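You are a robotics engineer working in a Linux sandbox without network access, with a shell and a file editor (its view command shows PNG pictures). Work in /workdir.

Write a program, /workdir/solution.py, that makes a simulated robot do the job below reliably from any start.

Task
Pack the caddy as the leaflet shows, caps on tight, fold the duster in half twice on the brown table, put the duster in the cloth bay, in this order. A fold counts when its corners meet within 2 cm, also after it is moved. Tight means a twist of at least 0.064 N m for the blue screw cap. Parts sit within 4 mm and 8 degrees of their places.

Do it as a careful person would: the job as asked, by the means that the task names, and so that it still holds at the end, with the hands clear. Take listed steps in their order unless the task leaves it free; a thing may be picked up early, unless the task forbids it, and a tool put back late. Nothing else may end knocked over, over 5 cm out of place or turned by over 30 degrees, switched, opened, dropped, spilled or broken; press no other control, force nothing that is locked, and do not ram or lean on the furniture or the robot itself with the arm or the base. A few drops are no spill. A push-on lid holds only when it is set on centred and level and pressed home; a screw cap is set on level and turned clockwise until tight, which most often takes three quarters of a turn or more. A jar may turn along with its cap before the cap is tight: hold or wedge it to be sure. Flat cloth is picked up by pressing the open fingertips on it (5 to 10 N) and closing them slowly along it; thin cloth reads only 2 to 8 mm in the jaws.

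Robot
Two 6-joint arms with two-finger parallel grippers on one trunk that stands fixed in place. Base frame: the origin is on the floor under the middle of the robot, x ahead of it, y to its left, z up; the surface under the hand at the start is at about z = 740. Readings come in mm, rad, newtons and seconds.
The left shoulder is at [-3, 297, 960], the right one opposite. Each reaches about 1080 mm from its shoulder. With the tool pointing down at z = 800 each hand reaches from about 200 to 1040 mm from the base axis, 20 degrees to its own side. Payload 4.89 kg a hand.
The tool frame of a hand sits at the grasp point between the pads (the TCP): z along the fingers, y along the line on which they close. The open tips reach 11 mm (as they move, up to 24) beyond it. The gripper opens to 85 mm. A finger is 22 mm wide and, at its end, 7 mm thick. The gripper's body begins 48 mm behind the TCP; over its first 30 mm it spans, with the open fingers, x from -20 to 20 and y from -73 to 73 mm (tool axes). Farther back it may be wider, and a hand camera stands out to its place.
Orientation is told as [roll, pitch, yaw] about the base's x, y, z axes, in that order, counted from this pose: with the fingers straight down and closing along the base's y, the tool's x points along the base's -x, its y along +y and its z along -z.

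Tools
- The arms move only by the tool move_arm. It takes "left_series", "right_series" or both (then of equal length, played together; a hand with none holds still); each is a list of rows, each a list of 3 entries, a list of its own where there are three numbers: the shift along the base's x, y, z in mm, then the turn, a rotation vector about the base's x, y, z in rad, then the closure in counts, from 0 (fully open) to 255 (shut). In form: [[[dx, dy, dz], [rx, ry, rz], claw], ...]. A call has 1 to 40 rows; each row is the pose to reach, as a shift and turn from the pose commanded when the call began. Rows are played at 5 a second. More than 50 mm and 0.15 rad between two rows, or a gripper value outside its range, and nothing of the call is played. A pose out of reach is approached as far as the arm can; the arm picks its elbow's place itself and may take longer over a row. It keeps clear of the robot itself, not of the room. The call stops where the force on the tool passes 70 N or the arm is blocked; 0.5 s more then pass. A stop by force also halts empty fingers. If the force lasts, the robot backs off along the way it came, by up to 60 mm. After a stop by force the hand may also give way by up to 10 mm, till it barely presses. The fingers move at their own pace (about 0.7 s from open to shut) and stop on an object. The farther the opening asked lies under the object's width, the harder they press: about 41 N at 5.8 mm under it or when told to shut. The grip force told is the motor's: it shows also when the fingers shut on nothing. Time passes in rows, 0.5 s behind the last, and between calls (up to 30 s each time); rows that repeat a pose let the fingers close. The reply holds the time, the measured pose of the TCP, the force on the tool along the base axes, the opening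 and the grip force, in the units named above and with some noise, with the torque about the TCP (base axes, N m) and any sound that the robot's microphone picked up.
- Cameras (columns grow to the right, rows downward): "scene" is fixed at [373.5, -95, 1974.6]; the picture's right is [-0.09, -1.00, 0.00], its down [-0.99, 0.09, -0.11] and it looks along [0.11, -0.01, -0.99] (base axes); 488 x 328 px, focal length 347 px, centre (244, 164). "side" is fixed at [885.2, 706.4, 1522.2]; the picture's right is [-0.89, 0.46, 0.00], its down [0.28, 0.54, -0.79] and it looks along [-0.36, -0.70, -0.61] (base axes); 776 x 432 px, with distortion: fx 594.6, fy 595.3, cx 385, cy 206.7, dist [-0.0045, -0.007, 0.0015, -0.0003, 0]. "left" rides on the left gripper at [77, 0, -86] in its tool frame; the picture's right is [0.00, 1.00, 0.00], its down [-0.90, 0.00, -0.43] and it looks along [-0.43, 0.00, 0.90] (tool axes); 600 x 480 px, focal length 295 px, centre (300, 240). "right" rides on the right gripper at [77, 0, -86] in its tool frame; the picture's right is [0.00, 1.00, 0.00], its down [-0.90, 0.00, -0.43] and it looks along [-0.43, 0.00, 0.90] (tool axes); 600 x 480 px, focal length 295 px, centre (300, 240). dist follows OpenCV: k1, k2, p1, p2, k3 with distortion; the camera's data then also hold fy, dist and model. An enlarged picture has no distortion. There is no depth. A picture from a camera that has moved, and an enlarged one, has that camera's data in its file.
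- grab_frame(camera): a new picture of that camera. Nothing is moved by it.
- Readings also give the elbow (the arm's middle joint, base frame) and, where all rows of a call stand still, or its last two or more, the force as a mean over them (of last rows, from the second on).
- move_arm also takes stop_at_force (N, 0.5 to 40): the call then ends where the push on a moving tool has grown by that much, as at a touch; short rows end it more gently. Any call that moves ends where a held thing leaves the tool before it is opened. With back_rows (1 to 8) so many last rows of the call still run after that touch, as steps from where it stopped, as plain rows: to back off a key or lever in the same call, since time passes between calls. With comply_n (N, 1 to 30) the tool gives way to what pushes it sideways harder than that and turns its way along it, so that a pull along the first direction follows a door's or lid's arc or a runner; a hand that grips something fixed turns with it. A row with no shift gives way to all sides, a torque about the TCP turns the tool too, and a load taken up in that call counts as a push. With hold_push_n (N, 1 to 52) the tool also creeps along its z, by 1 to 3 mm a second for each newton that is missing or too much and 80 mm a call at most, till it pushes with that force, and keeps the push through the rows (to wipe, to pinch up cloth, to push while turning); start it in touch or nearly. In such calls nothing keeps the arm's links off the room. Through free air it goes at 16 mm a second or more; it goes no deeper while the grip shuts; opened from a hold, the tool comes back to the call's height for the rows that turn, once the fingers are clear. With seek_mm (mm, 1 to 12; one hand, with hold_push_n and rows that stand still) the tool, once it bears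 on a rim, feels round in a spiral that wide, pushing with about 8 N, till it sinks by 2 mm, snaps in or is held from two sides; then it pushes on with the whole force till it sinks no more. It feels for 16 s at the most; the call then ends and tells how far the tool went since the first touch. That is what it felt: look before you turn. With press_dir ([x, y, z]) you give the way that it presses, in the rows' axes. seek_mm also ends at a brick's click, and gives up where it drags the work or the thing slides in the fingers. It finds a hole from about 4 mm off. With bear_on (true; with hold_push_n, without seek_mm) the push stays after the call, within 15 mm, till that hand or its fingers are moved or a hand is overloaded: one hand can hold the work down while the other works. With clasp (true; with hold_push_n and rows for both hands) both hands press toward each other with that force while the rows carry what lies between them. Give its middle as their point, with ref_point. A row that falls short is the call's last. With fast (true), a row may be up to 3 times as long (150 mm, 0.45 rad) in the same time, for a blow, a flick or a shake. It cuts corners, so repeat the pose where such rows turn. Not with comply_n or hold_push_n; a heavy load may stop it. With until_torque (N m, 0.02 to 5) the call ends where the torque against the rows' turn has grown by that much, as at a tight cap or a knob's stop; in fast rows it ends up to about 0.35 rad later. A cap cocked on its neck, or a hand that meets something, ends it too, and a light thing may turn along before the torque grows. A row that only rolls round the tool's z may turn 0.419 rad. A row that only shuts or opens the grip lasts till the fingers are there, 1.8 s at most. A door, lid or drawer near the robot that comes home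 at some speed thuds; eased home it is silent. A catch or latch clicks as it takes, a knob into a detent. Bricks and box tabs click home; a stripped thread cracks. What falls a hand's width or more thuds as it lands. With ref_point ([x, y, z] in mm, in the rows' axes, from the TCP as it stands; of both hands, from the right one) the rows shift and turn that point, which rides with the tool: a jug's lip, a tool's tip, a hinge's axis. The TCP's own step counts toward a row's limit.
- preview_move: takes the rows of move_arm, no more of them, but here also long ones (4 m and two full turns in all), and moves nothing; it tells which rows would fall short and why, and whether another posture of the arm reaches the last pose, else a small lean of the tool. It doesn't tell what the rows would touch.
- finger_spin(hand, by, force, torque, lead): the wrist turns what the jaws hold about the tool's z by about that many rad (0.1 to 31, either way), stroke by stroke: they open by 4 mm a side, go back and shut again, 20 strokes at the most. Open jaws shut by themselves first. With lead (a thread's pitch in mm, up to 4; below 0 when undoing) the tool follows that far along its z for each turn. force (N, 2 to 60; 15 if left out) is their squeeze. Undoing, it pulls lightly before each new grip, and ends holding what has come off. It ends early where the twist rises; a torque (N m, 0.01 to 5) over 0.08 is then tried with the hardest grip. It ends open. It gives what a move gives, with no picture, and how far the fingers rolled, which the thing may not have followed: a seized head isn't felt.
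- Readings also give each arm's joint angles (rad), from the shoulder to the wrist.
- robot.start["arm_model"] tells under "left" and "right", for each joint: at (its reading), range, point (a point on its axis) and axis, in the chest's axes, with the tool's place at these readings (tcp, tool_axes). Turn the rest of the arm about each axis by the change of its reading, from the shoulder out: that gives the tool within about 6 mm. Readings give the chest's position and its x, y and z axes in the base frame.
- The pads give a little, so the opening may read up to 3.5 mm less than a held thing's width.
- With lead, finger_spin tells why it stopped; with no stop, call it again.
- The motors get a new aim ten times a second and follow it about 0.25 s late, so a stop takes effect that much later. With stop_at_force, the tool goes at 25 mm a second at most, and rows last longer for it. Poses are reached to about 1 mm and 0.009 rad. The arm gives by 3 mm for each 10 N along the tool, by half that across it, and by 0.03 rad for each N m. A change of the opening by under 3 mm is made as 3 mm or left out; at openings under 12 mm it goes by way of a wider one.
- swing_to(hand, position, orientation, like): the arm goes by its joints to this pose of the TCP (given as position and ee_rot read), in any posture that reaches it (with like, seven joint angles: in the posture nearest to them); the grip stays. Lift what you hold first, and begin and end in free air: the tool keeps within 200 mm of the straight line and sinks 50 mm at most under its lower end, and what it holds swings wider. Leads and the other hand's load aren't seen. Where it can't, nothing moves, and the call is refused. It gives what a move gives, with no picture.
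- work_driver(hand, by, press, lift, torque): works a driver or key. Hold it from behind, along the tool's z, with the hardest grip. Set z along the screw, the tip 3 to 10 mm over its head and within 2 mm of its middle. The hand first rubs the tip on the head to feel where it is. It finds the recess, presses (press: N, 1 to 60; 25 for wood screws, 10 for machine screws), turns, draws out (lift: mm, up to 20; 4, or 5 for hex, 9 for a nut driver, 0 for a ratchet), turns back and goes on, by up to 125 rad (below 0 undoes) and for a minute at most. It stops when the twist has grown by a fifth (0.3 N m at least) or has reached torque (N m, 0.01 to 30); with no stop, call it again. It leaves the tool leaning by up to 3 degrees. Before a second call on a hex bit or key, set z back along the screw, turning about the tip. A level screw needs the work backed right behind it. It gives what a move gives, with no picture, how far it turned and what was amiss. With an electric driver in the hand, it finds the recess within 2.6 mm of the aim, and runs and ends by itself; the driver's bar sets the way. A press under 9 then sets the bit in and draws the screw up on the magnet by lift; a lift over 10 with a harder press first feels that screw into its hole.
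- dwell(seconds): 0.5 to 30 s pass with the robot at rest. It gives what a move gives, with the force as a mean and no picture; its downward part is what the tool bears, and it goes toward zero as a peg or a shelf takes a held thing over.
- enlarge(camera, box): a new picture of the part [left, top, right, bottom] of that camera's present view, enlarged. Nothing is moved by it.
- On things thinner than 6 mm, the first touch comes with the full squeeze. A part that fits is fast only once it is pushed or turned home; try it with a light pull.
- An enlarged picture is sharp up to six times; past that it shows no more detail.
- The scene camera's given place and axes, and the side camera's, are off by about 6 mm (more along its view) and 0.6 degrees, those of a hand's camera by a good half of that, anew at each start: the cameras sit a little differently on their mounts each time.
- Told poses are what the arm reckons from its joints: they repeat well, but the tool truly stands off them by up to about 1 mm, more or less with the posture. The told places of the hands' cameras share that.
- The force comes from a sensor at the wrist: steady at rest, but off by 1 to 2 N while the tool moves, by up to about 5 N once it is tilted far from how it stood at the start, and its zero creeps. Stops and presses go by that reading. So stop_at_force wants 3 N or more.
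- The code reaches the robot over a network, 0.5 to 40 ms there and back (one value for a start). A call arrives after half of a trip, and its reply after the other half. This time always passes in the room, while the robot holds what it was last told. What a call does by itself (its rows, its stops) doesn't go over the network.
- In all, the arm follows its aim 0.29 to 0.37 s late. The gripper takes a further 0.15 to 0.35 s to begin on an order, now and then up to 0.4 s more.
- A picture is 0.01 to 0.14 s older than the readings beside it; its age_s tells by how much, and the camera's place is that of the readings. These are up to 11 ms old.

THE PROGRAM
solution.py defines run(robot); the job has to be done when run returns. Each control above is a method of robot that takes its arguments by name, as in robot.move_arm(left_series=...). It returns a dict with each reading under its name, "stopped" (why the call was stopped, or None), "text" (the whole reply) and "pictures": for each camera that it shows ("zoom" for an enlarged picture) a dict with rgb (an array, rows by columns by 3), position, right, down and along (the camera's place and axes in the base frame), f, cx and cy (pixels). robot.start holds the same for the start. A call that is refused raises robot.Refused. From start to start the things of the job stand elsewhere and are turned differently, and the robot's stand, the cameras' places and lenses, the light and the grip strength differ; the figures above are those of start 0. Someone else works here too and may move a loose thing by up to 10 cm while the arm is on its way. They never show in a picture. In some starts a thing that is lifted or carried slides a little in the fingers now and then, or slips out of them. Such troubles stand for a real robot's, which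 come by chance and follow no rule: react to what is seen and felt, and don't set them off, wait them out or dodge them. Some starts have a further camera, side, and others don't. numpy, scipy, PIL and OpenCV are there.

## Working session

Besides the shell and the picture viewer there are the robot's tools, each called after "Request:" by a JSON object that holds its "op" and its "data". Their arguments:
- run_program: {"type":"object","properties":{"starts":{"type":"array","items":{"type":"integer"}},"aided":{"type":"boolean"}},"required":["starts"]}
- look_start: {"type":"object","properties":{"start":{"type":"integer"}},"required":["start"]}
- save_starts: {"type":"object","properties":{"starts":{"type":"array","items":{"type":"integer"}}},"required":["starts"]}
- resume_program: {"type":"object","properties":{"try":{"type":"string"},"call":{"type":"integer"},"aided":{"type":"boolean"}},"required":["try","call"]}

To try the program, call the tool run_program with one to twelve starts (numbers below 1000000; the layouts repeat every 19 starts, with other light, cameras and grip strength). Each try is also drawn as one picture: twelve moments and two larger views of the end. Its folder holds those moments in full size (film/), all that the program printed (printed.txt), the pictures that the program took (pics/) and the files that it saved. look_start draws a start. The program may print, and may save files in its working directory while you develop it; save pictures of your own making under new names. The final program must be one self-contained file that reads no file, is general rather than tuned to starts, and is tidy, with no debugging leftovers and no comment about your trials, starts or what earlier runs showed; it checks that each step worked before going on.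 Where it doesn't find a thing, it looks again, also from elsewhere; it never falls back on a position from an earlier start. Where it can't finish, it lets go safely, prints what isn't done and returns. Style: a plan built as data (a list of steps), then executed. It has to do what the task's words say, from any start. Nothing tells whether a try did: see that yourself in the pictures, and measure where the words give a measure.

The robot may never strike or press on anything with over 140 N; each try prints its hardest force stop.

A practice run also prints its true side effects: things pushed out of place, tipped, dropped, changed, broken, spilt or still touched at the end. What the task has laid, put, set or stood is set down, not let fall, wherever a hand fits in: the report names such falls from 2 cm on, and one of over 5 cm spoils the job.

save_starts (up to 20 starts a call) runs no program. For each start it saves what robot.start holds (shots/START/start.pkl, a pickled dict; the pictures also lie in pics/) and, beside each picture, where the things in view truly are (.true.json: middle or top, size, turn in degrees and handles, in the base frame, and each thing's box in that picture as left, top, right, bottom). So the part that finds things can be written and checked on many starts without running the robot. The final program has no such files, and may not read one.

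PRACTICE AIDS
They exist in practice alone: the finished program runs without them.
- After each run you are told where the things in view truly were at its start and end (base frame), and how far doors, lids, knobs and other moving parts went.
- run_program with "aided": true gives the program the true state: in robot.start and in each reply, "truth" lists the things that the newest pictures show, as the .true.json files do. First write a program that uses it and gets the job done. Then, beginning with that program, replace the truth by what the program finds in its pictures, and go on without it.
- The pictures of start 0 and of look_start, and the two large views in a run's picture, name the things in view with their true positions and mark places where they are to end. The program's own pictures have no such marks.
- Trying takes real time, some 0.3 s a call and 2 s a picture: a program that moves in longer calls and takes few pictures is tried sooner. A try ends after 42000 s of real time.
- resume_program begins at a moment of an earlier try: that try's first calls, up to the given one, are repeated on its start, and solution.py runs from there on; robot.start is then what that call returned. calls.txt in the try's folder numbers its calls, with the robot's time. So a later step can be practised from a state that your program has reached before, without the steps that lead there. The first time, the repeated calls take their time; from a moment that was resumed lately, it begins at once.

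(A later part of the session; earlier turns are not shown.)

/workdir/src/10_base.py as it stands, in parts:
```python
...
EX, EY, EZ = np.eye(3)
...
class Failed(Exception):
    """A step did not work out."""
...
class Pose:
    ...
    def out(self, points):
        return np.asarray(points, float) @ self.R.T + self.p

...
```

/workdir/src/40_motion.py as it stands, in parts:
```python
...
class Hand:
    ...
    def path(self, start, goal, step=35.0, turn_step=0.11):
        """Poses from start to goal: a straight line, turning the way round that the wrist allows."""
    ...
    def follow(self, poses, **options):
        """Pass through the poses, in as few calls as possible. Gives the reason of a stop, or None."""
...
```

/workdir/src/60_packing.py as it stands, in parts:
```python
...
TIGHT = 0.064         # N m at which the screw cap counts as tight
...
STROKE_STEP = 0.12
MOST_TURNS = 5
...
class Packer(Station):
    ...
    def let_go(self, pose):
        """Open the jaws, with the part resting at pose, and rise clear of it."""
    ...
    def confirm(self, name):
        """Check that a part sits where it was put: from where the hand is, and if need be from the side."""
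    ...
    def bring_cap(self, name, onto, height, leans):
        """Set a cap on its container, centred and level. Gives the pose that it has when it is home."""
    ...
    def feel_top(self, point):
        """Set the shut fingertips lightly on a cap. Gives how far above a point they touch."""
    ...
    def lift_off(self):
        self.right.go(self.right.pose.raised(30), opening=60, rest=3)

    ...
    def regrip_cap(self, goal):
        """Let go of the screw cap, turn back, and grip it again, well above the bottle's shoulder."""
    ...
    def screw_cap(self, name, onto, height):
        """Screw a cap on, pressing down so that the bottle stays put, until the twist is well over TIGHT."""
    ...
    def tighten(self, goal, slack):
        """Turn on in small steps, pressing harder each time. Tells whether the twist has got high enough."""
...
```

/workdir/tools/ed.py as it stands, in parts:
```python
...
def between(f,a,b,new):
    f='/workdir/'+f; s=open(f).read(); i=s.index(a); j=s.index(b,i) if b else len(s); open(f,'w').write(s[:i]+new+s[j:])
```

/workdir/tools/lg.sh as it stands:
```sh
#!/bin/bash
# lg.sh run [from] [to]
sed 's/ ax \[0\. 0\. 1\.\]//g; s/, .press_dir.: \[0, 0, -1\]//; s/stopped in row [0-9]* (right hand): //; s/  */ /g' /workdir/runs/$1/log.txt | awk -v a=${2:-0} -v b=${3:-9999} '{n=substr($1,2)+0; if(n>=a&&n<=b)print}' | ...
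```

```bash
cd /workdir; python - <<'E'
import sys; sys.path.insert(0,'/workdir/tools'); from ed import *
f='src/60_packing.py'
between(f,'    def screw_cap','    def tighten','''    def screw_cap(self, name, onto, height):
        """Screw a cap on, pressing down so that the bottle stays put, until the twist is well over TIGHT."""
        hand = self.right
        goal = self.bring_cap(name, onto, height, (0,))
        slack, turned, tight = hand.torque[2], 0.0, False
        try:
            while not tight and turned < MOST_TURNS * 2 * math.pi:
                stroke = self.stroke(goal.p, -1)
                stopped = hand.follow(stroke, hold_push_n=18, until_torque=1.5 * TIGHT)
                turned += max(STROKE_STEP * len(stroke), 1.0)
                self.regrip_cap(goal)
                tight = (stopped or turned > MOST_TURNS * math.pi) and self.tighten(goal, slack)
        finally:
            self.let_go(goal)
        proud = self.feel_top(goal.out(EZ * self.parts[name].shape.height))
        self.lift_off()
        if not tight or proud > 2 or not self.confirm(name):
            raise Failed(f"the {name} is not home and tight")

''')
E
for s in 0 1 2 3 4 5 6 7 8 10 12 16; do echo "== $s"; W=175 tools/lg.sh 028_start$s | awk '/draw the duster/{f=1} /===== grip/{g=1} f&&g&&/##/{print; exit} f' | grep -v "=====\|{'stop_at" | sed "s/move_arm {'hold_push_n': //; s/ open / o/"; done | cut -c1-175
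```

```text
== 0
[374 801s] front -311.78
[380 810s] ## seen 3d 461 c1 [-217, 255, 1] rel [[320, 44, 0], [271, 363, 0], [-49, 320, 1]] top 743 o1.00 w 84.80
[384 828s] 6.0} -> [519.3 -46.1 765.1] F [-1.5 -0.9 7.6] Tz 0.00 w 0.00
[385 830s] 6.0} -> [519.2 -46. 765.1] F [-0.7 -0.9 6.3] Tz 0.01 w 0.00
[386 834s] 6.0} -> [410. -10.1 765.2] F [0.9 0.1 5.1] Tz 0.00 w 0.00
[392 852s] ## seen 3d 459 c1 [-332, 299, -10] rel [[319, -8, 11], [319, 316, 11], [-2, 320, 2]] top 743 o1.00 w 84.80
[396 870s] 7.0} -> [677.5 -9.5 764.1] F [ 0.2 -0.6 6.3] Tz 0.03 w 36.00
[397 873s] 7.0} -> [659.1 -9.3 765.4] F [1.4 1.1 8.1] Tz 0.00 w 2.40
[404 897s] ## seen 3d 328 c1 [-331, 300, -4] rel [[-1, -7, 11], [-4, 311, 11], [2, 321, 4]] top 755 o0.54 w 84.50
[407 904s] 7.0} -> [449.3 232.9 764. ] F [-2. 0.6 7. ] Tz -0.03 w 42.00
[408 907s] 7.0} -> [449.8 211.9 766.3] F [0. 2.7 7.5] Tz 0.00 w 9.20
[414 921s] ## seen 3d 190 c1 [-332, 306, -5] rel [[-2, -7, 10], [90, 47, 34], [8, 177, -35]] top 774 o0.33 w 85.20
== 1
[344 744s] front -313.17
[346 749s] ## seen 3d 462 c1 [-247, 291, 2] rel [[321, -36, 0], [350, 285, 0], [29, 322, 1]] top 743 o1.00 w 84.70
[350 766s] 6.0} -> [456.9 -16.7 764.6] F [0.2 0.1 3.3] Tz 0.03 w 0.00
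[351 768s] 6.0} -> [456.9 -16.7 764.5] F [-0.4 -0.4 6.2] Tz 0.02 w 0.00
[352 770s] 6.0} -> [456.9 -16.7 764.5] F [-0.2 -0.4 6.6] Tz 0.03 w 0.00
[353 775s] 6.0} -> [361.1 -28.3 764.7] F [1.5 0.6 6.1] Tz 0.01 w 0.00
[357 791s] ## seen 3d 456 c1 [-333, 278, -14] rel [[317, -7, 16], [315, 316, 16], [0, 320, -2]] top 743 o1.00 w 85.10
[361 808s] 7.0} -> [626.2 -27.2 763.3] F [ 0.4 -0.3 5.9] Tz 0.03 w 36.30
[362 812s] 7.0} -> [608.4 -27.4 764.4] F [1.5 0.4 6.1] Tz 0.01 w 3.70
[369 837s] ## seen 3d 329 c1 [-334, 277, -12] rel [[-4, -8, 8], [-7, 311, 3], [0, 321, -4]] top 755 o0.52 w 84.70
[372 844s] 7.0} -> [394.7 212.5 763.1] F [-0.8 -0.4 6.9] Tz 0.00 w 42.20
[373 848s] 7.0} -> [395.5 191. 765.5] F [0.3 2.6 7.3] Tz 0.00 w 9.20
[379 862s] ## seen 3d 191 c1 [-332, 282, -18] rel [[-6, -9, 8], [62, 86, 23], [0, 178, -28]] top 774 o0.34 w 85.10
== 2
[381 822s] front -312.91
[383 827s] ## seen 3d 462 c1 [-214, 251, 1] rel [[321, 37, 0], [277, 358, 0], [-44, 321, 1]] top 743 o1.00 w 84.30
[387 845s] 6.0} -> [424.7 -48.2 765.1] F [-1.2 -2.6 9.9] Tz 0.01 w 0.00
[388 846s] 6.0} -> [424.6 -48.3 765.2] F [ 0.6 -2.2 4.8] Tz 0.01 w 0.00
[389 848s] 6.0} -> [424.7 -48.2 765.2] F [ 0.7 -1.4 5.9] Tz 0.01 w 0.00
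[390 853s] 6.0} -> [311.3 -24.9 765.2] F [ 2.3 -1.3 4.7] Tz 0.00 w 0.00
[394 868s] ## seen 3d 458 c1 [-332, 279, -7] rel [[320, -4, 8], [318, 319, 8], [-3, 321, -3]] top 743 o1.00 w 85.00
[398 886s] 7.0} -> [579.5 -20.2 763.8] F [ 1. -1.9 7.7] Tz 0.03 w 36.40
[399 889s] 7.0} -> [561.7 -20.8 765.5] F [ 2.9 -1.4 6.1] Tz 0.01 w 3.80
[406 914s] ## seen 3d 324 c1 [-333, 278, -5] rel [[0, -3, 11], [-1, 316, 13], [-3, 321, -4]] top 755 o0.53 w 84.70
[409 921s] 7.0} -> [352.4 216.7 763.9] F [ 0.4 -1.2 6.6] Tz 0.00 w 42.00
[410 924s] 7.0} -> [353.1 195.2 766.4] F [1.1 1.3 6.2] Tz 0.01 w 6.30
[416 938s] ## seen 3d 13 c1 [-332, 283, -8] rel [[0, -4, 3], [7, -8, 8], [2, -1, 7]] top 771 o0.27 w 84.70
== 3
[342 729s] front -314.23
[346 736s] ## seen 3d 462 c1 [-208, 240, 1] rel [[323, 14, 0], [303, 336, 0], [-20, 323, 1]] top 743 o1.00 w 85.10
[350 754s] 6.0} -> [ 584.4 -111.8 764.9] F [-0.2 0.3 6.6] Tz 0.00 w 0.00
[351 759s] 6.0} -> [462. -72.2 764.9] F [ 1.1 -0.2 5.8] Tz -0.02 w 0.00
[355 775s] ## seen 3d 461 c1 [-332, 282, -5] rel [[321, -6, 6], [320, 317, 6], [-3, 322, 0]] top 743 o1.00 w 85.10
[359 792s] 7.0} -> [733. -69.8 763.8] F [-1.1 -0.2 6.7] Tz 0.01 w 36.30
[360 795s] 7.0} -> [714.4 -70. 765.1] F [1.1 0.3 4.9] Tz -0.03 w 2.20
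[367 821s] ## seen 3d 329 c1 [-328, 282, 0] rel [[1, -6, 12], [-3, 312, 13], [0, 323, 0]] top 756 o0.52 w 85.10
[370 828s] 7.0} -> [505.6 170.4 763.7] F [-2.7 -0.1 7. ] Tz -0.04 w 41.40
[371 831s] 7.0} -> [505.6 149.6 765.9] F [-2. 1.2 8.4] Tz -0.04 w 9.60
[377 846s] ## seen 3d 186 c1 [-328, 288, 0] rel [[0, -6, 11], [88, 61, 30], [-12, 174, -33]] top 777 o0.34 w 85.10
== 4
[323 730s] front -314.45
[327 738s] ## seen 3d 462 c1 [-254, 287, 1] rel [[323, -8, 0], [324, 315, 0], [1, 323, 1]] top 743 o1.00 w 84.20
[331 756s] 6.0} -> [547.3 -15. 764.9] F [-1.3 -0.8 7. ] Tz 0.01 w 0.00
[332 758s] 6.0} -> [547.2 -15.1 764.9] F [-1.2 -0.7 6.7] Tz 0.01 w 0.00
[333 760s] 6.0} -> [547.2 -15.1 764.9] F [-1.5 -0.6 6.8] Tz 0.01 w 0.00
[334 764s] 6.0} -> [459.9 -20.9 765. ] F [2.2 1.2 4.8] Tz 0.00 w 0.00
[342 784s] ## seen 3d 456 c1 [-332, 281, -20] rel [[313, -7, 21], [313, 316, 21], [-2, 322, 2]] top 743 o1.00 w 85.00
[346 802s] 7.0} -> [724.3 -21.7 763.8] F [-0.2 -1.2 6. ] Tz 0.04 w 36.00
[347 805s] 7.0} -> [706. -21.5 765.2] F [1.4 1.5 6.9] Tz 0.02 w 2.90
[354 830s] ## seen 3d 325 c1 [-332, 281, -21] rel [[-7, -2, 9], [-6, 316, 19], [-2, 323, 3]] top 755 o0.52 w 85.00
[357 837s] 7.0} -> [496.9 220. 763.9] F [-1.6 -0.5 6.1] Tz -0.02 w 42.50
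[358 840s] 7.0} -> [497. 199.1 765.8] F [-1.2 2.2 6.8] Tz -0.01 w 7.90
[364 854s] ## seen 3d 18 c1 [-332, 280, -23] rel [[-6, -2, 5], [4, -4, 17], [-1, 2, 16]] top 770 o0.27 w 84.20
== 5
[342 744s] front -313.81
[344 749s] ## seen 3d 462 c1 [-247, 292, 0] rel [[322, 12, 0], [304, 334, 0], [-19, 323, 1]] top 743 o1.00 w 84.80
[348 766s] 6.0} -> [442.9 -62.5 766. ] F [0.5 0.8 4.2] Tz 0.01 w 0.00
[349 775s] 6.0} -> [ 368.1 -362. 765.5] F [-1.2 2.9 10.9] Tz 0.00 w 0.00
[350 777s] 6.0} -> [ 361.4 -387.4 765.5] F [-3.7 2.1 24.2] Tz 0.02 w 0.00
[354 793s] ## seen 3d 429 c1 [-304, -25, 0] rel [[227, 208, 0], [168, 395, 0], [-30, 318, -2]] top 774 o0.67 w 84.80
[356 805s] move_arm {} -> ['left hand out of reach, approached as far as the arm can: row 17 (row 17: the arm would meet the other arm; short by 4.0 mm and 0.017 rad)'] [ 535.
[356 805s] FAILED the left hand did not get there: the pose was out of reach
[357 806s] move_arm {} -> ['right hand out of reach, approached as far as the arm can: row 2 (row 2: the arm would meet the other arm; short by 14.0 mm and 0.0 rad)'] [ 562.8 
[358 808s] move_arm {} -> ['right hand out of reach, approached as far as the arm can: row 1 (row 1: the arm would meet the other arm; short by 9.0 mm and 0.0 rad)'] [ 562.8 -
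[358 808s] recover [] RAISED Failed('the right hand did not get there: the pose was out of reach')
[358 808s] RECOVER FAILED the right hand did not get there: the pose was out of reach
[359 809s] move_arm {} -> ['right hand out of reach, approached as far as the arm can: row 1 (row 1: the arm would meet the other arm; short by 8.0 mm and 0.0 rad)'] [ 562.8 -
[360 810s] move_arm {} -> ['right hand out of reach, approached as far as the arm can: row 1 (row 1: the arm would meet the other arm; short by 8.0 mm and 0.0 rad)'] [ 562.8 -
[361 810s] move_arm {} -> ['right hand out of reach, approached as far as the arm can: row 2 (row 2: the arm would meet the other arm; short by 8.0 mm and 0.052 rad)'] [ 562.8
[362 811s] move_arm {} -> ['right hand out of reach, approached as far as the arm can: row 1 (row 1: the arm would meet the other arm; short by 7.0 mm and 0.0 rad)'] [ 562.8 -
[363 812s] move_arm {} -> ['right hand out of reach, approached as far as the arm can: row 2 (row 2: the arm would meet the other arm; short by 8.0 mm and 0.052 rad)'] [ 562.8
[364 813s] move_arm {} -> ['right hand out of reach, approached as far as the arm can: row 1 (row 1: the arm would meet the other arm; short by 8.0 mm and 0.0 rad)'] [ 562.8 -
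[365 814s] move_arm {} -> ['right hand out of reach, approached as far as the arm can: row 1 (row 1: the arm would meet the other arm; short by 7.0 mm and 0.0 rad)'] [ 562.8 -
[366 815s] move_arm {} -> ['right hand out of reach, approached as far as the arm can: row 2 (row 2: the arm would meet the other arm; short by 7.0 mm and 0.035 rad)'] [ 562.8
[366 815s] FAILED the duster was not found
[367 816s] move_arm {} -> ['right hand out of reach, approached as far as the arm can: row 1 (row 1: the arm would meet the other arm; short by 5.0 mm and 0.0 rad)'] [ 562.8 -
[368 817s] move_arm {} -> ['right hand out of reach, approached as far as the arm can: row 1 (row 1: the arm would meet the other arm; short by 9.0 mm and 0.0 rad)'] [ 562.8 -
[368 817s] recover [] RAISED Failed('the right hand did not get there: the pose was out of reach')
[368 817s] RECOVER FAILED the right hand did not get there: the pose was out of reach
[369 818s] move_arm {} -> ['right hand out of reach, approached as far as the arm can: row 1 (row 1: the arm would meet the other arm; short by 8.0 mm and 0.0 rad)'] [ 562.8 -
[370 819s] move_arm {} -> ['right hand out of reach, approached as far as the arm can: row 1 (row 1: the arm would meet the other arm; short by 8.0 mm and 0.0 rad)'] [ 562.8 -
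[371 820s] move_arm {} -> ['right hand out of reach, approached as far as the arm can: row 2 (row 2: the arm would meet the other arm; short by 8.0 mm and 0.052 rad)'] [ 562.8
[372 820s] move_arm {} -> ['right hand out of reach, approached as far as the arm can: row 1 (row 1: the arm would meet the other arm; short by 7.0 mm and 0.0 rad)'] [ 562.8 -
[373 822s] move_arm {} -> ['right hand out of reach, approached as far as the arm can: row 2 (row 2: the arm would meet the other arm; short by 8.0 mm and 0.052 rad)'] [ 562.8
[374 822s] move_arm {} -> ['right hand out of reach, approached as far as the arm can: row 1 (row 1: the arm would meet the other arm; short by 8.0 mm and 0.0 rad)'] [ 562.8 -
[375 823s] move_arm {} -> ['right hand out of reach, approached as far as the arm can: row 1 (row 1: the arm would meet the other arm; short by 7.0 mm and 0.0 rad)'] [ 562.8 -
[376 824s] move_arm {} -> ['right hand out of reach, approached as far as the arm can: row 2 (row 2: the arm would meet the other arm; short by 7.0 mm and 0.035 rad)'] [ 562.8
[376 824s] FAILED the duster was not found
[377 825s] move_arm {} -> ['right hand out of reach, approached as far as the arm can: row 1 (row 1: the arm would meet the other arm; short by 5.0 mm and 0.0 rad)'] [ 562.8 -
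[378 826s] move_arm {} -> ['right hand out of reach, approached as far as the arm can: row 1 (row 1: the arm would meet the other arm; short by 9.0 mm and 0.0 rad)'] [ 562.8 -
[378 826s] recover [] RAISED Failed('the right hand did not get there: the pose was out of reach')
[378 826s] RECOVER FAILED the right hand did not get there: the pose was out of reach
[379 827s] move_arm {} -> ['right hand out of reach, approached as far as the arm can: row 1 (row 1: the arm would meet the other arm; short by 13.0 mm and 0.0 rad)'] [ 562.8 
[380 828s] move_arm {} -> ['right hand out of reach, approached as far as the arm can: row 1 (row 1: the arm would meet the other arm; short by 10.0 mm and 0.0 rad)'] [ 562.8 
[381 828s] move_arm {} -> ['right hand out of reach, approached as far as the arm can: row 1 (row 1: the arm would meet the other arm; short by 9.0 mm and 0.0 rad)'] [ 562.8 -
[382 829s] move_arm {} -> ['right hand out of reach, approached as far as the arm can: row 1 (row 1: the arm would meet the other arm; short by 10.0 mm and 0.0 rad)'] [ 562.8 
[383 830s] move_arm {} -> ['right hand out of reach, approached as far as the arm can: row 1 (row 1: the arm would meet the other arm; short by 9.0 mm and 0.0 rad)'] [ 562.8 -
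[384 831s] move_arm {} -> ['right hand out of reach, approached as far as the arm can: row 2 (row 2: the arm would meet the other arm; short by 5.0 mm and 0.035 rad)'] [ 562.8
[384 831s] FAILED the duster was not found
[385 832s] move_arm {} -> ['right hand out of reach, approached as far as the arm can: row 1 (row 1: the arm would meet the other arm; short by 5.0 mm and 0.0 rad)'] [ 562.8 -
[386 833s] move_arm {} -> ['right hand out of reach, approached as far as the arm can: row 1 (row 1: the arm would meet the other arm; short by 9.0 mm and 0.0 rad)'] [ 562.8 -
[386 833s] recover [] RAISED Failed('the right hand did not get there: the pose was out of reach')
[386 833s] RECOVER FAILED the right hand did not get there: the pose was out of reach
[387 834s] move_arm {} -> ['right hand out of reach, approached as far as the arm can: row 1 (row 1: the arm would meet the other arm; short by 13.0 mm and 0.0 rad)'] [ 562.8 
[388 835s] move_arm {} -> ['right hand out of reach, approached as far as the arm can: row 1 (row 1: the arm would meet the other arm; short by 10.0 mm and 0.0 rad)'] [ 562.8 
[389 836s] move_arm {} -> ['right hand out of reach, approached as far as the arm can: row 1 (row 1: the arm would meet the other arm; short by 9.0 mm and 0.0 rad)'] [ 562.8 -
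[390 836s] move_arm {} -> ['right hand out of reach, approached as far as the arm can: row 1 (row 1: the arm would meet the other arm; short by 10.0 mm and 0.0 rad)'] [ 562.8 
[391 837s] move_arm {} -> ['right hand out of reach, approached as far as the arm can: row 1 (row 1: the arm would meet the other arm; short by 9.0 mm and 0.0 rad)'] [ 562.8 -
[392 838s] move_arm {} -> ['right hand out of reach, approached as far as the arm can: row 2 (row 2: the arm would meet the other arm; short by 5.0 mm and 0.035 rad)'] [ 562.8
[392 838s] FAILED the duster was not found
[393 839s] move_arm {} -> ['right hand out of reach, approached as far as the arm can: row 1 (row 1: the arm would meet the other arm; short by 5.0 mm and 0.0 rad)'] [ 562.8 -
[394 840s] move_arm {} -> ['right hand out of reach, approached as far as the arm can: row 1 (row 1: the arm would meet the other arm; short by 9.0 mm and 0.0 rad)'] [ 562.8 -
[394 840s] recover [] RAISED Failed('the right hand did not get there: the pose was out of reach')
[394 840s] RECOVER FAILED the right hand did not get there: the pose was out of reach
[395 841s] move_arm {} -> ['right hand out of reach, approached as far as the arm can: row 1 (row 1: the arm would meet the other arm; short by 13.0 mm and 0.0 rad)'] [ 562.8 
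[396 842s] move_arm {} -> ['right hand out of reach, approached as far as the arm can: row 1 (row 1: the arm would meet the other arm; short by 10.0 mm and 0.0 rad)'] [ 562.8 
[397 843s] move_arm {} -> ['right hand out of reach, approached as far as the arm can: row 1 (row 1: the arm would meet the other arm; short by 9.0 mm and 0.0 rad)'] [ 562.8 -
[398 844s] move_arm {} -> ['right hand out of reach, approached as far as the arm can: row 1 (row 1: the arm would meet the other arm; short by 10.0 mm and 0.0 rad)'] [ 562.8 
[399 844s] move_arm {} -> ['right hand out of reach, approached as far as the arm can: row 1 (row 1: the arm would meet the other arm; short by 9.0 mm and 0.0 rad)'] [ 562.8 -
[400 845s] move_arm {} -> ['right hand out of reach, approached as far as the arm can: row 2 (row 2: the arm would meet the other arm; short by 5.0 mm and 0.035 rad)'] [ 562.8
[400 845s] FAILED the duster was not found
[401 846s] move_arm {} -> ['right hand out of reach, approached as far as the arm can: row 1 (row 1: the arm would meet the other arm; short by 5.0 mm and 0.0 rad)'] [ 562.8 -
[402 847s] move_arm {} -> ['right hand out of reach, approached as far as the arm can: row 1 (row 1: the arm would meet the other arm; short by 9.0 mm and 0.0 rad)'] [ 562.8 -
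< truncated lines 138-150 >
...ECOVER FAILED the right hand did not get there: the pose was out of reach
[411 855s] move_arm {} -> ['right hand out of reach, approached as far as the arm can: row 1 (row 1: the arm would meet the other arm; short by 15.0 mm and 0.0 rad)'] [ 562.8 
[412 856s] move_arm {} -> ['right hand out of reach, approached as far as the arm can: row 1 (row 1: the arm would meet the other arm; short by 15.0 mm and 0.0 rad)'] [ 562.8 
[413 857s] move_arm {} -> ['right hand out of reach, approached as far as the arm can: row 1 (row 1: the arm would meet the other arm; short by 10.0 mm and 0.0 rad)'] [ 562.8 
[414 858s] move_arm {} -> ['right hand out of reach, approached as far as the arm can: row 1 (row 1: the arm would meet the other arm; short by 15.0 mm and 0.0 rad)'] [ 562.8 
[415 858s] move_arm {} -> ['right hand out of reach, approached as far as the arm can: row 1 (row 1: the arm would meet the other arm; short by 10.0 mm and 0.0 rad)'] [ 562.8 
[416 860s] move_arm {} -> ['right hand out of reach, approached as far as the arm can: row 2 (row 2: the arm would meet the other arm; short by 3.0 mm and 0.035 rad)'] [ 562.8
[416 860s] FAILED the duster was not found
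[417 860s] move_arm {} -> ['right hand out of reach, approached as far as the arm can: row 1 (row 1: the arm would meet the other arm; short by 5.0 mm and 0.0 rad)'] [ 562.8 -
[418 861s] move_arm {} -> ['right hand out of reach, approached as far as the arm can: row 1 (row 1: the arm would meet the other arm; short by 9.0 mm and 0.0 rad)'] [ 562.8 -
[418 861s] recover [] RAISED Failed('the right hand did not get there: the pose was out of reach')
[418 861s] RECOVER FAILED the right hand did not get there: the pose was out of reach
[419 862s] move_arm {} -> ['right hand out of reach, approached as far as the arm can: row 1 (row 1: the arm would meet the other arm; short by 15.0 mm and 0.0 rad)'] [ 562.8 
[420 863s] move_arm {} -> ['right hand out of reach, approached as far as the arm can: row 1 (row 1: the arm would meet the other arm; short by 15.0 mm and 0.0 rad)'] [ 562.8 
[421 864s] move_arm {} -> ['right hand out of reach, approached as far as the arm can: row 1 (row 1: the arm would meet the other arm; short by 10.0 mm and 0.0 rad)'] [ 562.8 
[422 865s] move_arm {} -> ['right hand out of reach, approached as far as the arm can: row 1 (row 1: the arm would meet the other arm; short by 15.0 mm and 0.0 rad)'] [ 562.8 
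[423 866s] move_arm {} -> ['right hand out of reach, approached as far as the arm can: row 1 (row 1: the arm would meet the other arm; short by 10.0 mm and 0.0 rad)'] [ 562.8 
[424 866s] move_arm {} -> ['right hand out of reach, approached as far as the arm can: row 2 (row 2: the arm would meet the other arm; short by 3.0 mm and 0.035 rad)'] [ 562.8
[424 866s] FAILED the duster was not found
[425 867s] move_arm {} -> ['right hand out of reach, approached as far as the arm can: row 1 (row 1: the arm would meet the other arm; short by 5.0 mm and 0.0 rad)'] [ 562.8 -
[426 868s] move_arm {} -> ['right hand out of reach, approached as far as the arm can: row 1 (row 1: the arm would meet the other arm; short by 9.0 mm and 0.0 rad)'] [ 562.8 -
[426 868s] recover [] RAISED Failed('the right hand did not get there: the pose was out of reach')
[426 868s] RECOVER FAILED the right hand did not get there: the pose was out of reach
[426 868s] FAILED row 16 steps farther than a row can; nothing moved
[427 869s] move_arm {} -> ['right hand out of reach, approached as far as the arm can: row 1 (row 1: the arm would meet the other arm; short by 5.0 mm and 0.0 rad)'] [ 562.8 -
[428 870s] move_arm {} -> ['right hand out of reach, approached as far as the arm can: row 1 (row 1: the arm would meet the other arm; short by 9.0 mm and 0.0 rad)'] [ 562.8 -
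[428 870s] recover [] RAISED Failed('the right hand did not get there: the pose was out of reach')
[428 870s] RECOVER FAILED the right hand did not get there: the pose was out of reach
[428 870s] FAILED row 16 steps farther than a row can; nothing moved
[429 871s] move_arm {} -> ['right hand out of reach, approached as far as the arm can: row 1 (row 1: the arm would meet the other arm; short by 5.0 mm and 0.0 rad)'] [ 562.8 -
[430 872s] move_arm {} -> ['right hand out of reach, approached as far as the arm can: row 1 (row 1: the arm would meet the other arm; short by 9.0 mm and 0.0 rad)'] [ 562.8 -
[430 872s] recover [] RAISED Failed('the right hand did not get there: the pose was out of reach')
[430 872s] RECOVER FAILED the right hand did not get there: the pose was out of reach
[430 872s] FAILED row 16 steps farther than a row can; nothing moved
[431 872s] move_arm {} -> ['right hand out of reach, approached as far as the arm can: row 1 (row 1: the arm would meet the other arm; short by 5.0 mm and 0.0 rad)'] [ 562.8 -
[432 873s] move_arm {} -> ['right hand out of reach, approached as far as the arm can: row 1 (row 1: the arm would meet the other arm; short by 9.0 mm and 0.0 rad)'] [ 562.8 -
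[432 873s] recover [] RAISED Failed('the right hand did not get there: the pose was out of reach')
[432 873s] RECOVER FAILED the right hand did not get there: the pose was out of reach
[434 876s] ## release_corners 3d 429 c1 [-304, -25, 0] rel [[227, 208, 0], [168, 395, 0], [-30, 318, -2]] top 774 o0.67 w 13.90
== 6
[266 560s] front -314.75
[272 569s] ## seen 3d 461 c1 [-203, 216, 1] rel [[321, 30, 0], [285, 352, 0], [-36, 322, 1]] top 742 o1.00 w 85.20
[276 588s] 6.0} -> [ 590.5 -134.1 765.9] F [-0.4 -0.5 5.4] Tz 0.01 w 0.00
[277 593s] 6.0} -> [461.9 -77.1 765.8] F [ 1.2 -0.8 4.8] Tz 0.00 w 0.00
[281 609s] ## seen 3d 459 c1 [-335, 278, -11] rel [[318, -8, 12], [319, 316, 12], [-2, 321, 3]] top 743 o1.00 w 85.20
[285 626s] 7.0} -> [729.8 -76.6 764.8] F [-1.4 -1.1 6.4] Tz 0.01 w 36.00
[286 629s] 7.0} -> [711.6 -76.2 766. ] F [ 2.8 -0.2 7.6] Tz 0.00 w 3.20
[293 654s] ## seen 3d 328 c1 [-333, 279, -2] rel [[0, -7, 11], [-2, 312, 13], [1, 321, 1]] top 755 o0.52 w 84.80
[296 662s] 7.0} -> [503.7 165.5 764.5] F [-1.2 -0.6 7.3] Tz -0.03 w 42.40
[297 665s] 7.0} -> [504.1 143.4 766.9] F [0.8 2. 6.4] Tz 0.00 w 10.00
[303 679s] ## seen 3d 184 c1 [-333, 283, -3] rel [[-2, -7, 7], [17, 1, 8], [9, 170, -43]] top 771 o0.34 w 84.80
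== 7
[266 581s] front -313.31
[268 586s] ## seen 3d 462 c1 [-240, 286, 2] rel [[323, -8, 0], [324, 315, 0], [1, 323, 1]] top 743 o1.00 w 84.50
[272 604s] 6.0} -> [401.4 -20.7 764.8] F [ 0.6 -0.5 1.4] Tz -0.01 w 0.00
[273 606s] 6.0} -> [401.7 -20.6 764.6] F [-0.1 -0.2 5. ] Tz 0.00 w 0.00
[274 608s] 6.0} -> [401.8 -20.4 764.6] F [-1.9 -2.1 12.2] Tz -0.02 w 0.00
[275 611s] 6.0} -> [310.7 -30.6 764.7] F [2.1 0.3 6.5] Tz -0.01 w 0.00
[281 629s] ## seen 3d 461 c1 [-331, 276, -2] rel [[323, -6, 4], [323, 318, 4], [0, 323, 1]] top 742 o1.00 w 85.20
[285 647s] 7.0} -> [585.6 -26.5 763.3] F [-0.5 -0.9 5. ] Tz 0.00 w 36.50
[286 649s] 7.0} -> [585.7 -26.5 763.2] F [-0.6 -0.6 5.7] Tz 0.02 w 36.50
[287 652s] 7.0} -> [567.6 -26. 764.5] F [ 2.1 -0.5 6.4] Tz 0.00 w 2.40
[294 676s] ## seen 3d 328 c1 [-327, 276, 1] rel [[1, -4, 12], [-2, 313, 11], [0, 324, 1]] top 756 o0.53 w 84.70
[297 683s] 7.0} -> [356.7 212.8 763.1] F [-0.4 0. 7. ] Tz 0.00 w 42.00
[298 687s] 7.0} -> [357. 192.7 765.4] F [-0.2 2. 6.7] Tz 0.00 w 9.60
[304 701s] ## seen 3d 175 c1 [-327, 283, 1] rel [[1, -5, 12], [90, 58, 27], [-19, 164, -28]] top 775 o0.34 w 85.20
== 8
[644 1538s] move_arm {} -> ['stops so far: 1, the hardest at 71 N'] [418.4 9.9 811.3] F [-0.3 0.8 0.5] Tz 0.02 w 0.00
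[645 1539s] move_arm {} -> ['stops so far: 1, the hardest at 71 N'] [418.6 9.5 751.9] F [-0.4 0.8 0.7] Tz 0.01 w 0.00
[647 1545s] move_arm {} -> ['stops so far: 1, the hardest at 71 N'] [418.2 10.1 811.2] F [-0.3 0.9 0.5] Tz 0.00 w 0.00
[647 1545s] front -314.14
[648 1550s] move_arm {} -> ['stops so far: 1, the hardest at 71 N'] [ 680.8 30.5 1089.4] F [-1.3 0.2 0.2] Tz -0.02 w 84.40
[650 1553s] move_arm {} -> ['stops so far: 1, the hardest at 71 N'] [ 629. 30.2 1178.4] F [-0.8 0.3 0. ] Tz -0.01 w 84.40
[652 1556s] move_arm {} -> ['stops so far: 1, the hardest at 71 N'] [ 610.8 36.4 1179.1] F [-0.6 0.2 -0.1] Tz 0.00 w 84.40
[653 1556s] ## seen 3d 462 c1 [-193, 218, 2] rel [[322, 20, 0], [296, 342, 0], [-27, 322, 1]] top 743 o1.00 w 84.40
[654 1565s] move_arm {} -> ['stops so far: 1, the hardest at 71 N'] [ 600.9 -134.3 892.4] F [-0.3 1. 0.8] Tz 0.00 w 0.00
[655 1566s] move_arm {} -> ['stops so far: 1, the hardest at 71 N'] [ 601.4 -134.2 839.2] F [-0.1 0.9 0.5] Tz 0.02 w 0.00
[656 1573s] move_arm {} -> ['stops so far: 1, the hardest at 71 N'] [583.5 79.2 839.2] F [-0.4 0.4 -0.7] Tz 0.03 w 0.00
[657 1575s] move_arm {} -> ['stops so far: 1, the hardest at 71 N'] [ 601.4 -134.1 769.5] F [-0.1 0.7 0.5] Tz 0.02 w 0.00
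[658 1576s] 6.0} -> ['stops so far: 1, the hardest at 71 N'] [ 601.3 -134.2 764.7] F [-0.8 0.3 5.5] Tz 0.02 w 0.00
[659 1582s] 6.0} -> ['stops so far: 1, the hardest at 71 N'] [460.8 -80.5 764.8] F [ 1.9 -0.2 6.4] Tz 0.01 w 0.00
[660 1584s] move_arm {} -> ['stops so far: 1, the hardest at 71 N'] [460.1 -80.6 852.8] F [-0.1 0.5 -0.1] Tz -0.01 w 0.00
[661 1590s] move_arm {} -> ['stops so far: 1, the hardest at 71 N'] [ 420.1 380.4 1070.3] F [-0.4 -0.3 -1.4] Tz 0.02 w 85.20
[662 1598s] move_arm {} -> ['stops so far: 1, the hardest at 71 N'] [ 584.8 25.4 1089.4] F [-1. 0.4 0.4] Tz 0.00 w 85.20
[663 1598s] ## seen 3d 459 c1 [-334, 275, -12] rel [[318, -7, 14], [318, 316, 14], [-2, 322, 1]] top 743 o1.00 w 85.20
[664 1604s] move_arm {} -> ['stops so far: 1, the hardest at 71 N'] [727.5 -77.3 838.1] F [-0.3 0.6 0.9] Tz 0.02 w 36.00
[665 1611s] move_arm {} -> ['stops so far: 1, the hardest at 71 N'] [728.8 119.3 837.9] F [ 0.4 0.5 -0.3] Tz 0.03 w 36.40
[666 1613s] move_arm {} -> ['stops so far: 1, the hardest at 71 N'] [727.6 -77. 768. ] F [-0.4 0.8 0.4] Tz 0.01 w 36.00
[667 1615s] 7.0} -> ['stops so far: 1, the hardest at 71 N'] [727.8 -77.1 763.6] F [-1.2 -0.4 7.9] Tz 0.04 w 36.40
[668 1618s] 7.0} -> ['stops so far: 1, the hardest at 71 N'] [709.6 -77.5 765. ] F [1.3 0.9 5.8] Tz 0.01 w 3.20
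[669 1623s] move_arm {} -> ['stops so far: 1, the hardest at 71 N'] [474.6 -78.3 775.9] F [-0.6 1. 0.8] Tz 0.01 w 2.30
[670 1625s] move_arm {} -> ['stops so far: 1, the hardest at 71 N'] [474.6 -78.7 775.9] F [-0.1 0.5 0.5] Tz 0.01 w 16.40
[671 1628s] move_arm {} -> ['stops so far: 1, the hardest at 71 N'] [429.9 -78.3 776.4] F [0.3 0.6 0.7] Tz 0.00 w 16.40
[672 1629s] move_arm {} -> ['stops so far: 1, the hardest at 71 N'] [429.2 -78.4 866.2] F [-0.2 0.8 -0.1] Tz -0.01 w 16.40
[673 1636s] move_arm {} -> ['stops so far: 1, the hardest at 71 N'] [ 420.5 379.8 1069.8] F [-0.1 -0.2 -0.8] Tz 0.02 w 84.80
[674 1642s] move_arm {} -> ['stops so far: 1, the hardest at 71 N'] [ 514.9 19.1 1020.1] F [-1.4 0. 0.3] Tz -0.03 w 85.20
[675 1642s] ## seen 3d 327 c1 [-335, 274, -12] rel [[-2, -5, 14], [-4, 313, 14], [-1, 322, 1]] top 755 o0.52 w 85.20
[676 1646s] move_arm {} -> ['stops so far: 1, the hardest at 71 N'] [502.2 161.7 837.2] F [-0.1 0.8 0.5] Tz 0.01 w 42.00
[677 1648s] move_arm {} -> ['stops so far: 1, the hardest at 71 N'] [502.5 162. 767.2] F [-0.6 0.9 0.7] Tz 0.01 w 42.00
[678 1649s] 7.0} -> ['stops so far: 1, the hardest at 71 N'] [502.7 162.1 763.6] F [-0.7 1. 6.5] Tz 0.00 w 42.40
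[679 1652s] 7.0} -> ['stops so far: 1, the hardest at 71 N'] [503. 141.3 765.7] F [-0.3 2.5 6.2] Tz 0.01 w 9.20
[680 1658s] move_arm {} -> ['stops so far: 1, the hardest at 71 N'] [503.1 -79. 779.9] F [0.1 0.3 0.3] Tz 0.01 w 9.20
[681 1659s] move_arm {} -> ['stops so far: 1, the hardest at 71 N'] [503.1 -79.1 779.7] F [0.2 0.7 0.5] Tz 0.01 w 20.00
[682 1662s] move_arm {} -> ['stops so far: 1, the hardest at 71 N'] [ 503.3 -131.1 780.2] F [-0.1 1. 0.2] Tz 0.00 w 20.40
[683 1664s] move_arm {} -> ['stops so far: 1, the hardest at 71 N'] [ 503.1 -131.3 870.1] F [0.1 1.1 0. ] Tz -0.01 w 20.40
[684 1666s] move_arm {} -> ['stops so far: 1, the hardest at 71 N'] [526.8 -61.4 940.7] F [-0.9 0.3 0.2] Tz -0.01 w 84.80
[685 1666s] ## seen 3d 185 c1 [-335, 271, -11] rel [[-1, -6, 12], [80, 53, 50], [17, 175, -19]] top 778 o0.30 w 84.80
== 10
[282 590s] front -314.18
[284 595s] ## seen 3d 462 c1 [-211, 266, 1] rel [[323, 13, 0], [304, 336, 0], [-19, 323, 1]] top 743 o1.00 w 85.10
[288 613s] 6.0} -> [ 435.1 -137.9 765.1] F [-2.2 -0.6 8.4] Tz 0.01 w 0.00
[289 617s] 6.0} -> [ 310.8 -117.9 765.1] F [0.7 0.5 5.9] Tz -0.02 w 0.00
[293 633s] ## seen 3d 459 c1 [-334, 290, -15] rel [[317, -8, 16], [318, 316, 16], [-2, 322, 3]] top 743 o1.00 w 84.70
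[297 651s] 7.0} -> [ 576.9 -114.8 763.9] F [-2.2 -0.2 7.5] Tz 0.01 w 36.10
[298 653s] 7.0} -> [ 558.6 -115. 765.4] F [0.7 0.9 7.1] Tz -0.02 w 2.40
[305 678s] ## seen 3d 326 c1 [-334, 290, -17] rel [[-4, -5, 15], [-5, 313, 17], [-2, 321, 5]] top 755 o0.52 w 84.70
[308 685s] 7.0} -> [350.4 123.6 763.7] F [-1.9 -0.1 5.9] Tz -0.02 w 42.00
[309 688s] 7.0} -> [350.9 102.4 765.8] F [-0.7 2.9 7.3] Tz -0.01 w 7.70
[315 703s] ## seen 3d 17 c1 [-333, 296, -19] rel [[-3, -5, 10], [2, -9, 14], [1, -3, 16]] top 776 o0.27 w 84.70
== 12
[292 665s] front -314.29
[294 670s] ## seen 3d 462 c1 [-238, 272, 1] rel [[323, 1, 0], [316, 324, 0], [-8, 323, 1]] top 743 o1.00 w 84.80
[298 688s] 6.0} -> [ 565.3 -181.9 765.2] F [-0.1 0.3 5.2] Tz 0.01 w 0.00
[299 692s] 6.0} -> [ 462. -187.8 765.1] F [2.2 1.1 4.9] Tz 0.01 w 0.00
[303 707s] ## seen 3d 457 c1 [-334, 269, -19] rel [[314, -7, 20], [314, 317, 20], [-2, 322, 2]] top 743 o1.00 w 84.80
[307 725s] 7.0} -> [ 727.7 -186. 764.2] F [-0.3 0.4 7.5] Tz 0.02 w 35.80
[308 727s] 7.0} -> [ 709.3 -185.6 765.6] F [2.1 1. 6.6] Tz 0.02 w 1.90
[315 752s] ## seen 3d 329 c1 [-335, 270, -17] rel [[-4, -7, 7], [-10, 311, 7], [-1, 322, 3]] top 755 o0.52 w 84.80
[318 759s] 7.0} -> [495.9 56.3 764.2] F [-0.5 0.9 6. ] Tz 0.01 w 42.20
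[319 762s] 7.0} -> [496.5 35.3 766.4] F [0.1 2.9 6.5] Tz 0.02 w 8.30
[325 776s] ## seen 3d 188 c1 [-330, 231, -22] rel [[-5, -8, 6], [37, 94, 34], [7, 173, -44]] top 769 o0.31 w 84.80
== 16
[259 529s] front -315.47
[261 534s] ## seen 3d 462 c1 [-222, 257, 1] rel [[320, 44, 0], [270, 363, 0], [-51, 320, 1]] top 743 o1.00 w 84.70
[265 552s] 6.0} -> [418.6 -91.7 765.7] F [-2. -0.5 9.6] Tz 0.02 w 0.00
[266 553s] 6.0} -> [417.2 -92. 765.9] F [0.9 0.1 1.8] Tz 0.03 w 0.00
[267 555s] 6.0} -> [417.4 -91.9 765.7] F [-1. -1.1 9.4] Tz 0.03 w 0.00
[268 559s] 6.0} -> [310.4 -67.1 765.4] F [ 2.1 -0.9 9. ] Tz 0.02 w 0.00
[274 577s] ## seen 3d 459 c1 [-336, 288, -12] rel [[318, -9, 13], [320, 315, 13], [-2, 320, 5]] top 743 o1.00 w 84.70
[278 594s] 7.0} -> [579.5 -67.7 764.6] F [ 0.1 -0.7 7.1] Tz 0.04 w 36.30
[279 598s] 7.0} -> [561.3 -67.5 766. ] F [ 2. -0.2 6. ] Tz 0.01 w 1.90
[286 622s] ## seen 3d 326 c1 [-336, 290, -4] rel [[-4, -6, 10], [-1, 312, 14], [3, 320, 3]] top 755 o0.53 w 84.40
[289 629s] 7.0} -> [353.9 176.8 764.5] F [-1. -1. 7.1] Tz 0.00 w 42.20
[290 632s] 7.0} -> [353.4 155.3 766.7] F [0.2 2.3 9.1] Tz 0.02 w 8.50
[296 646s] ## seen 3d 18 c1 [-335, 294, -8] rel [[-3, -7, 1], [0, -10, 3], [8, 0, 14]] top 775 o0.28 w 84.40
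```

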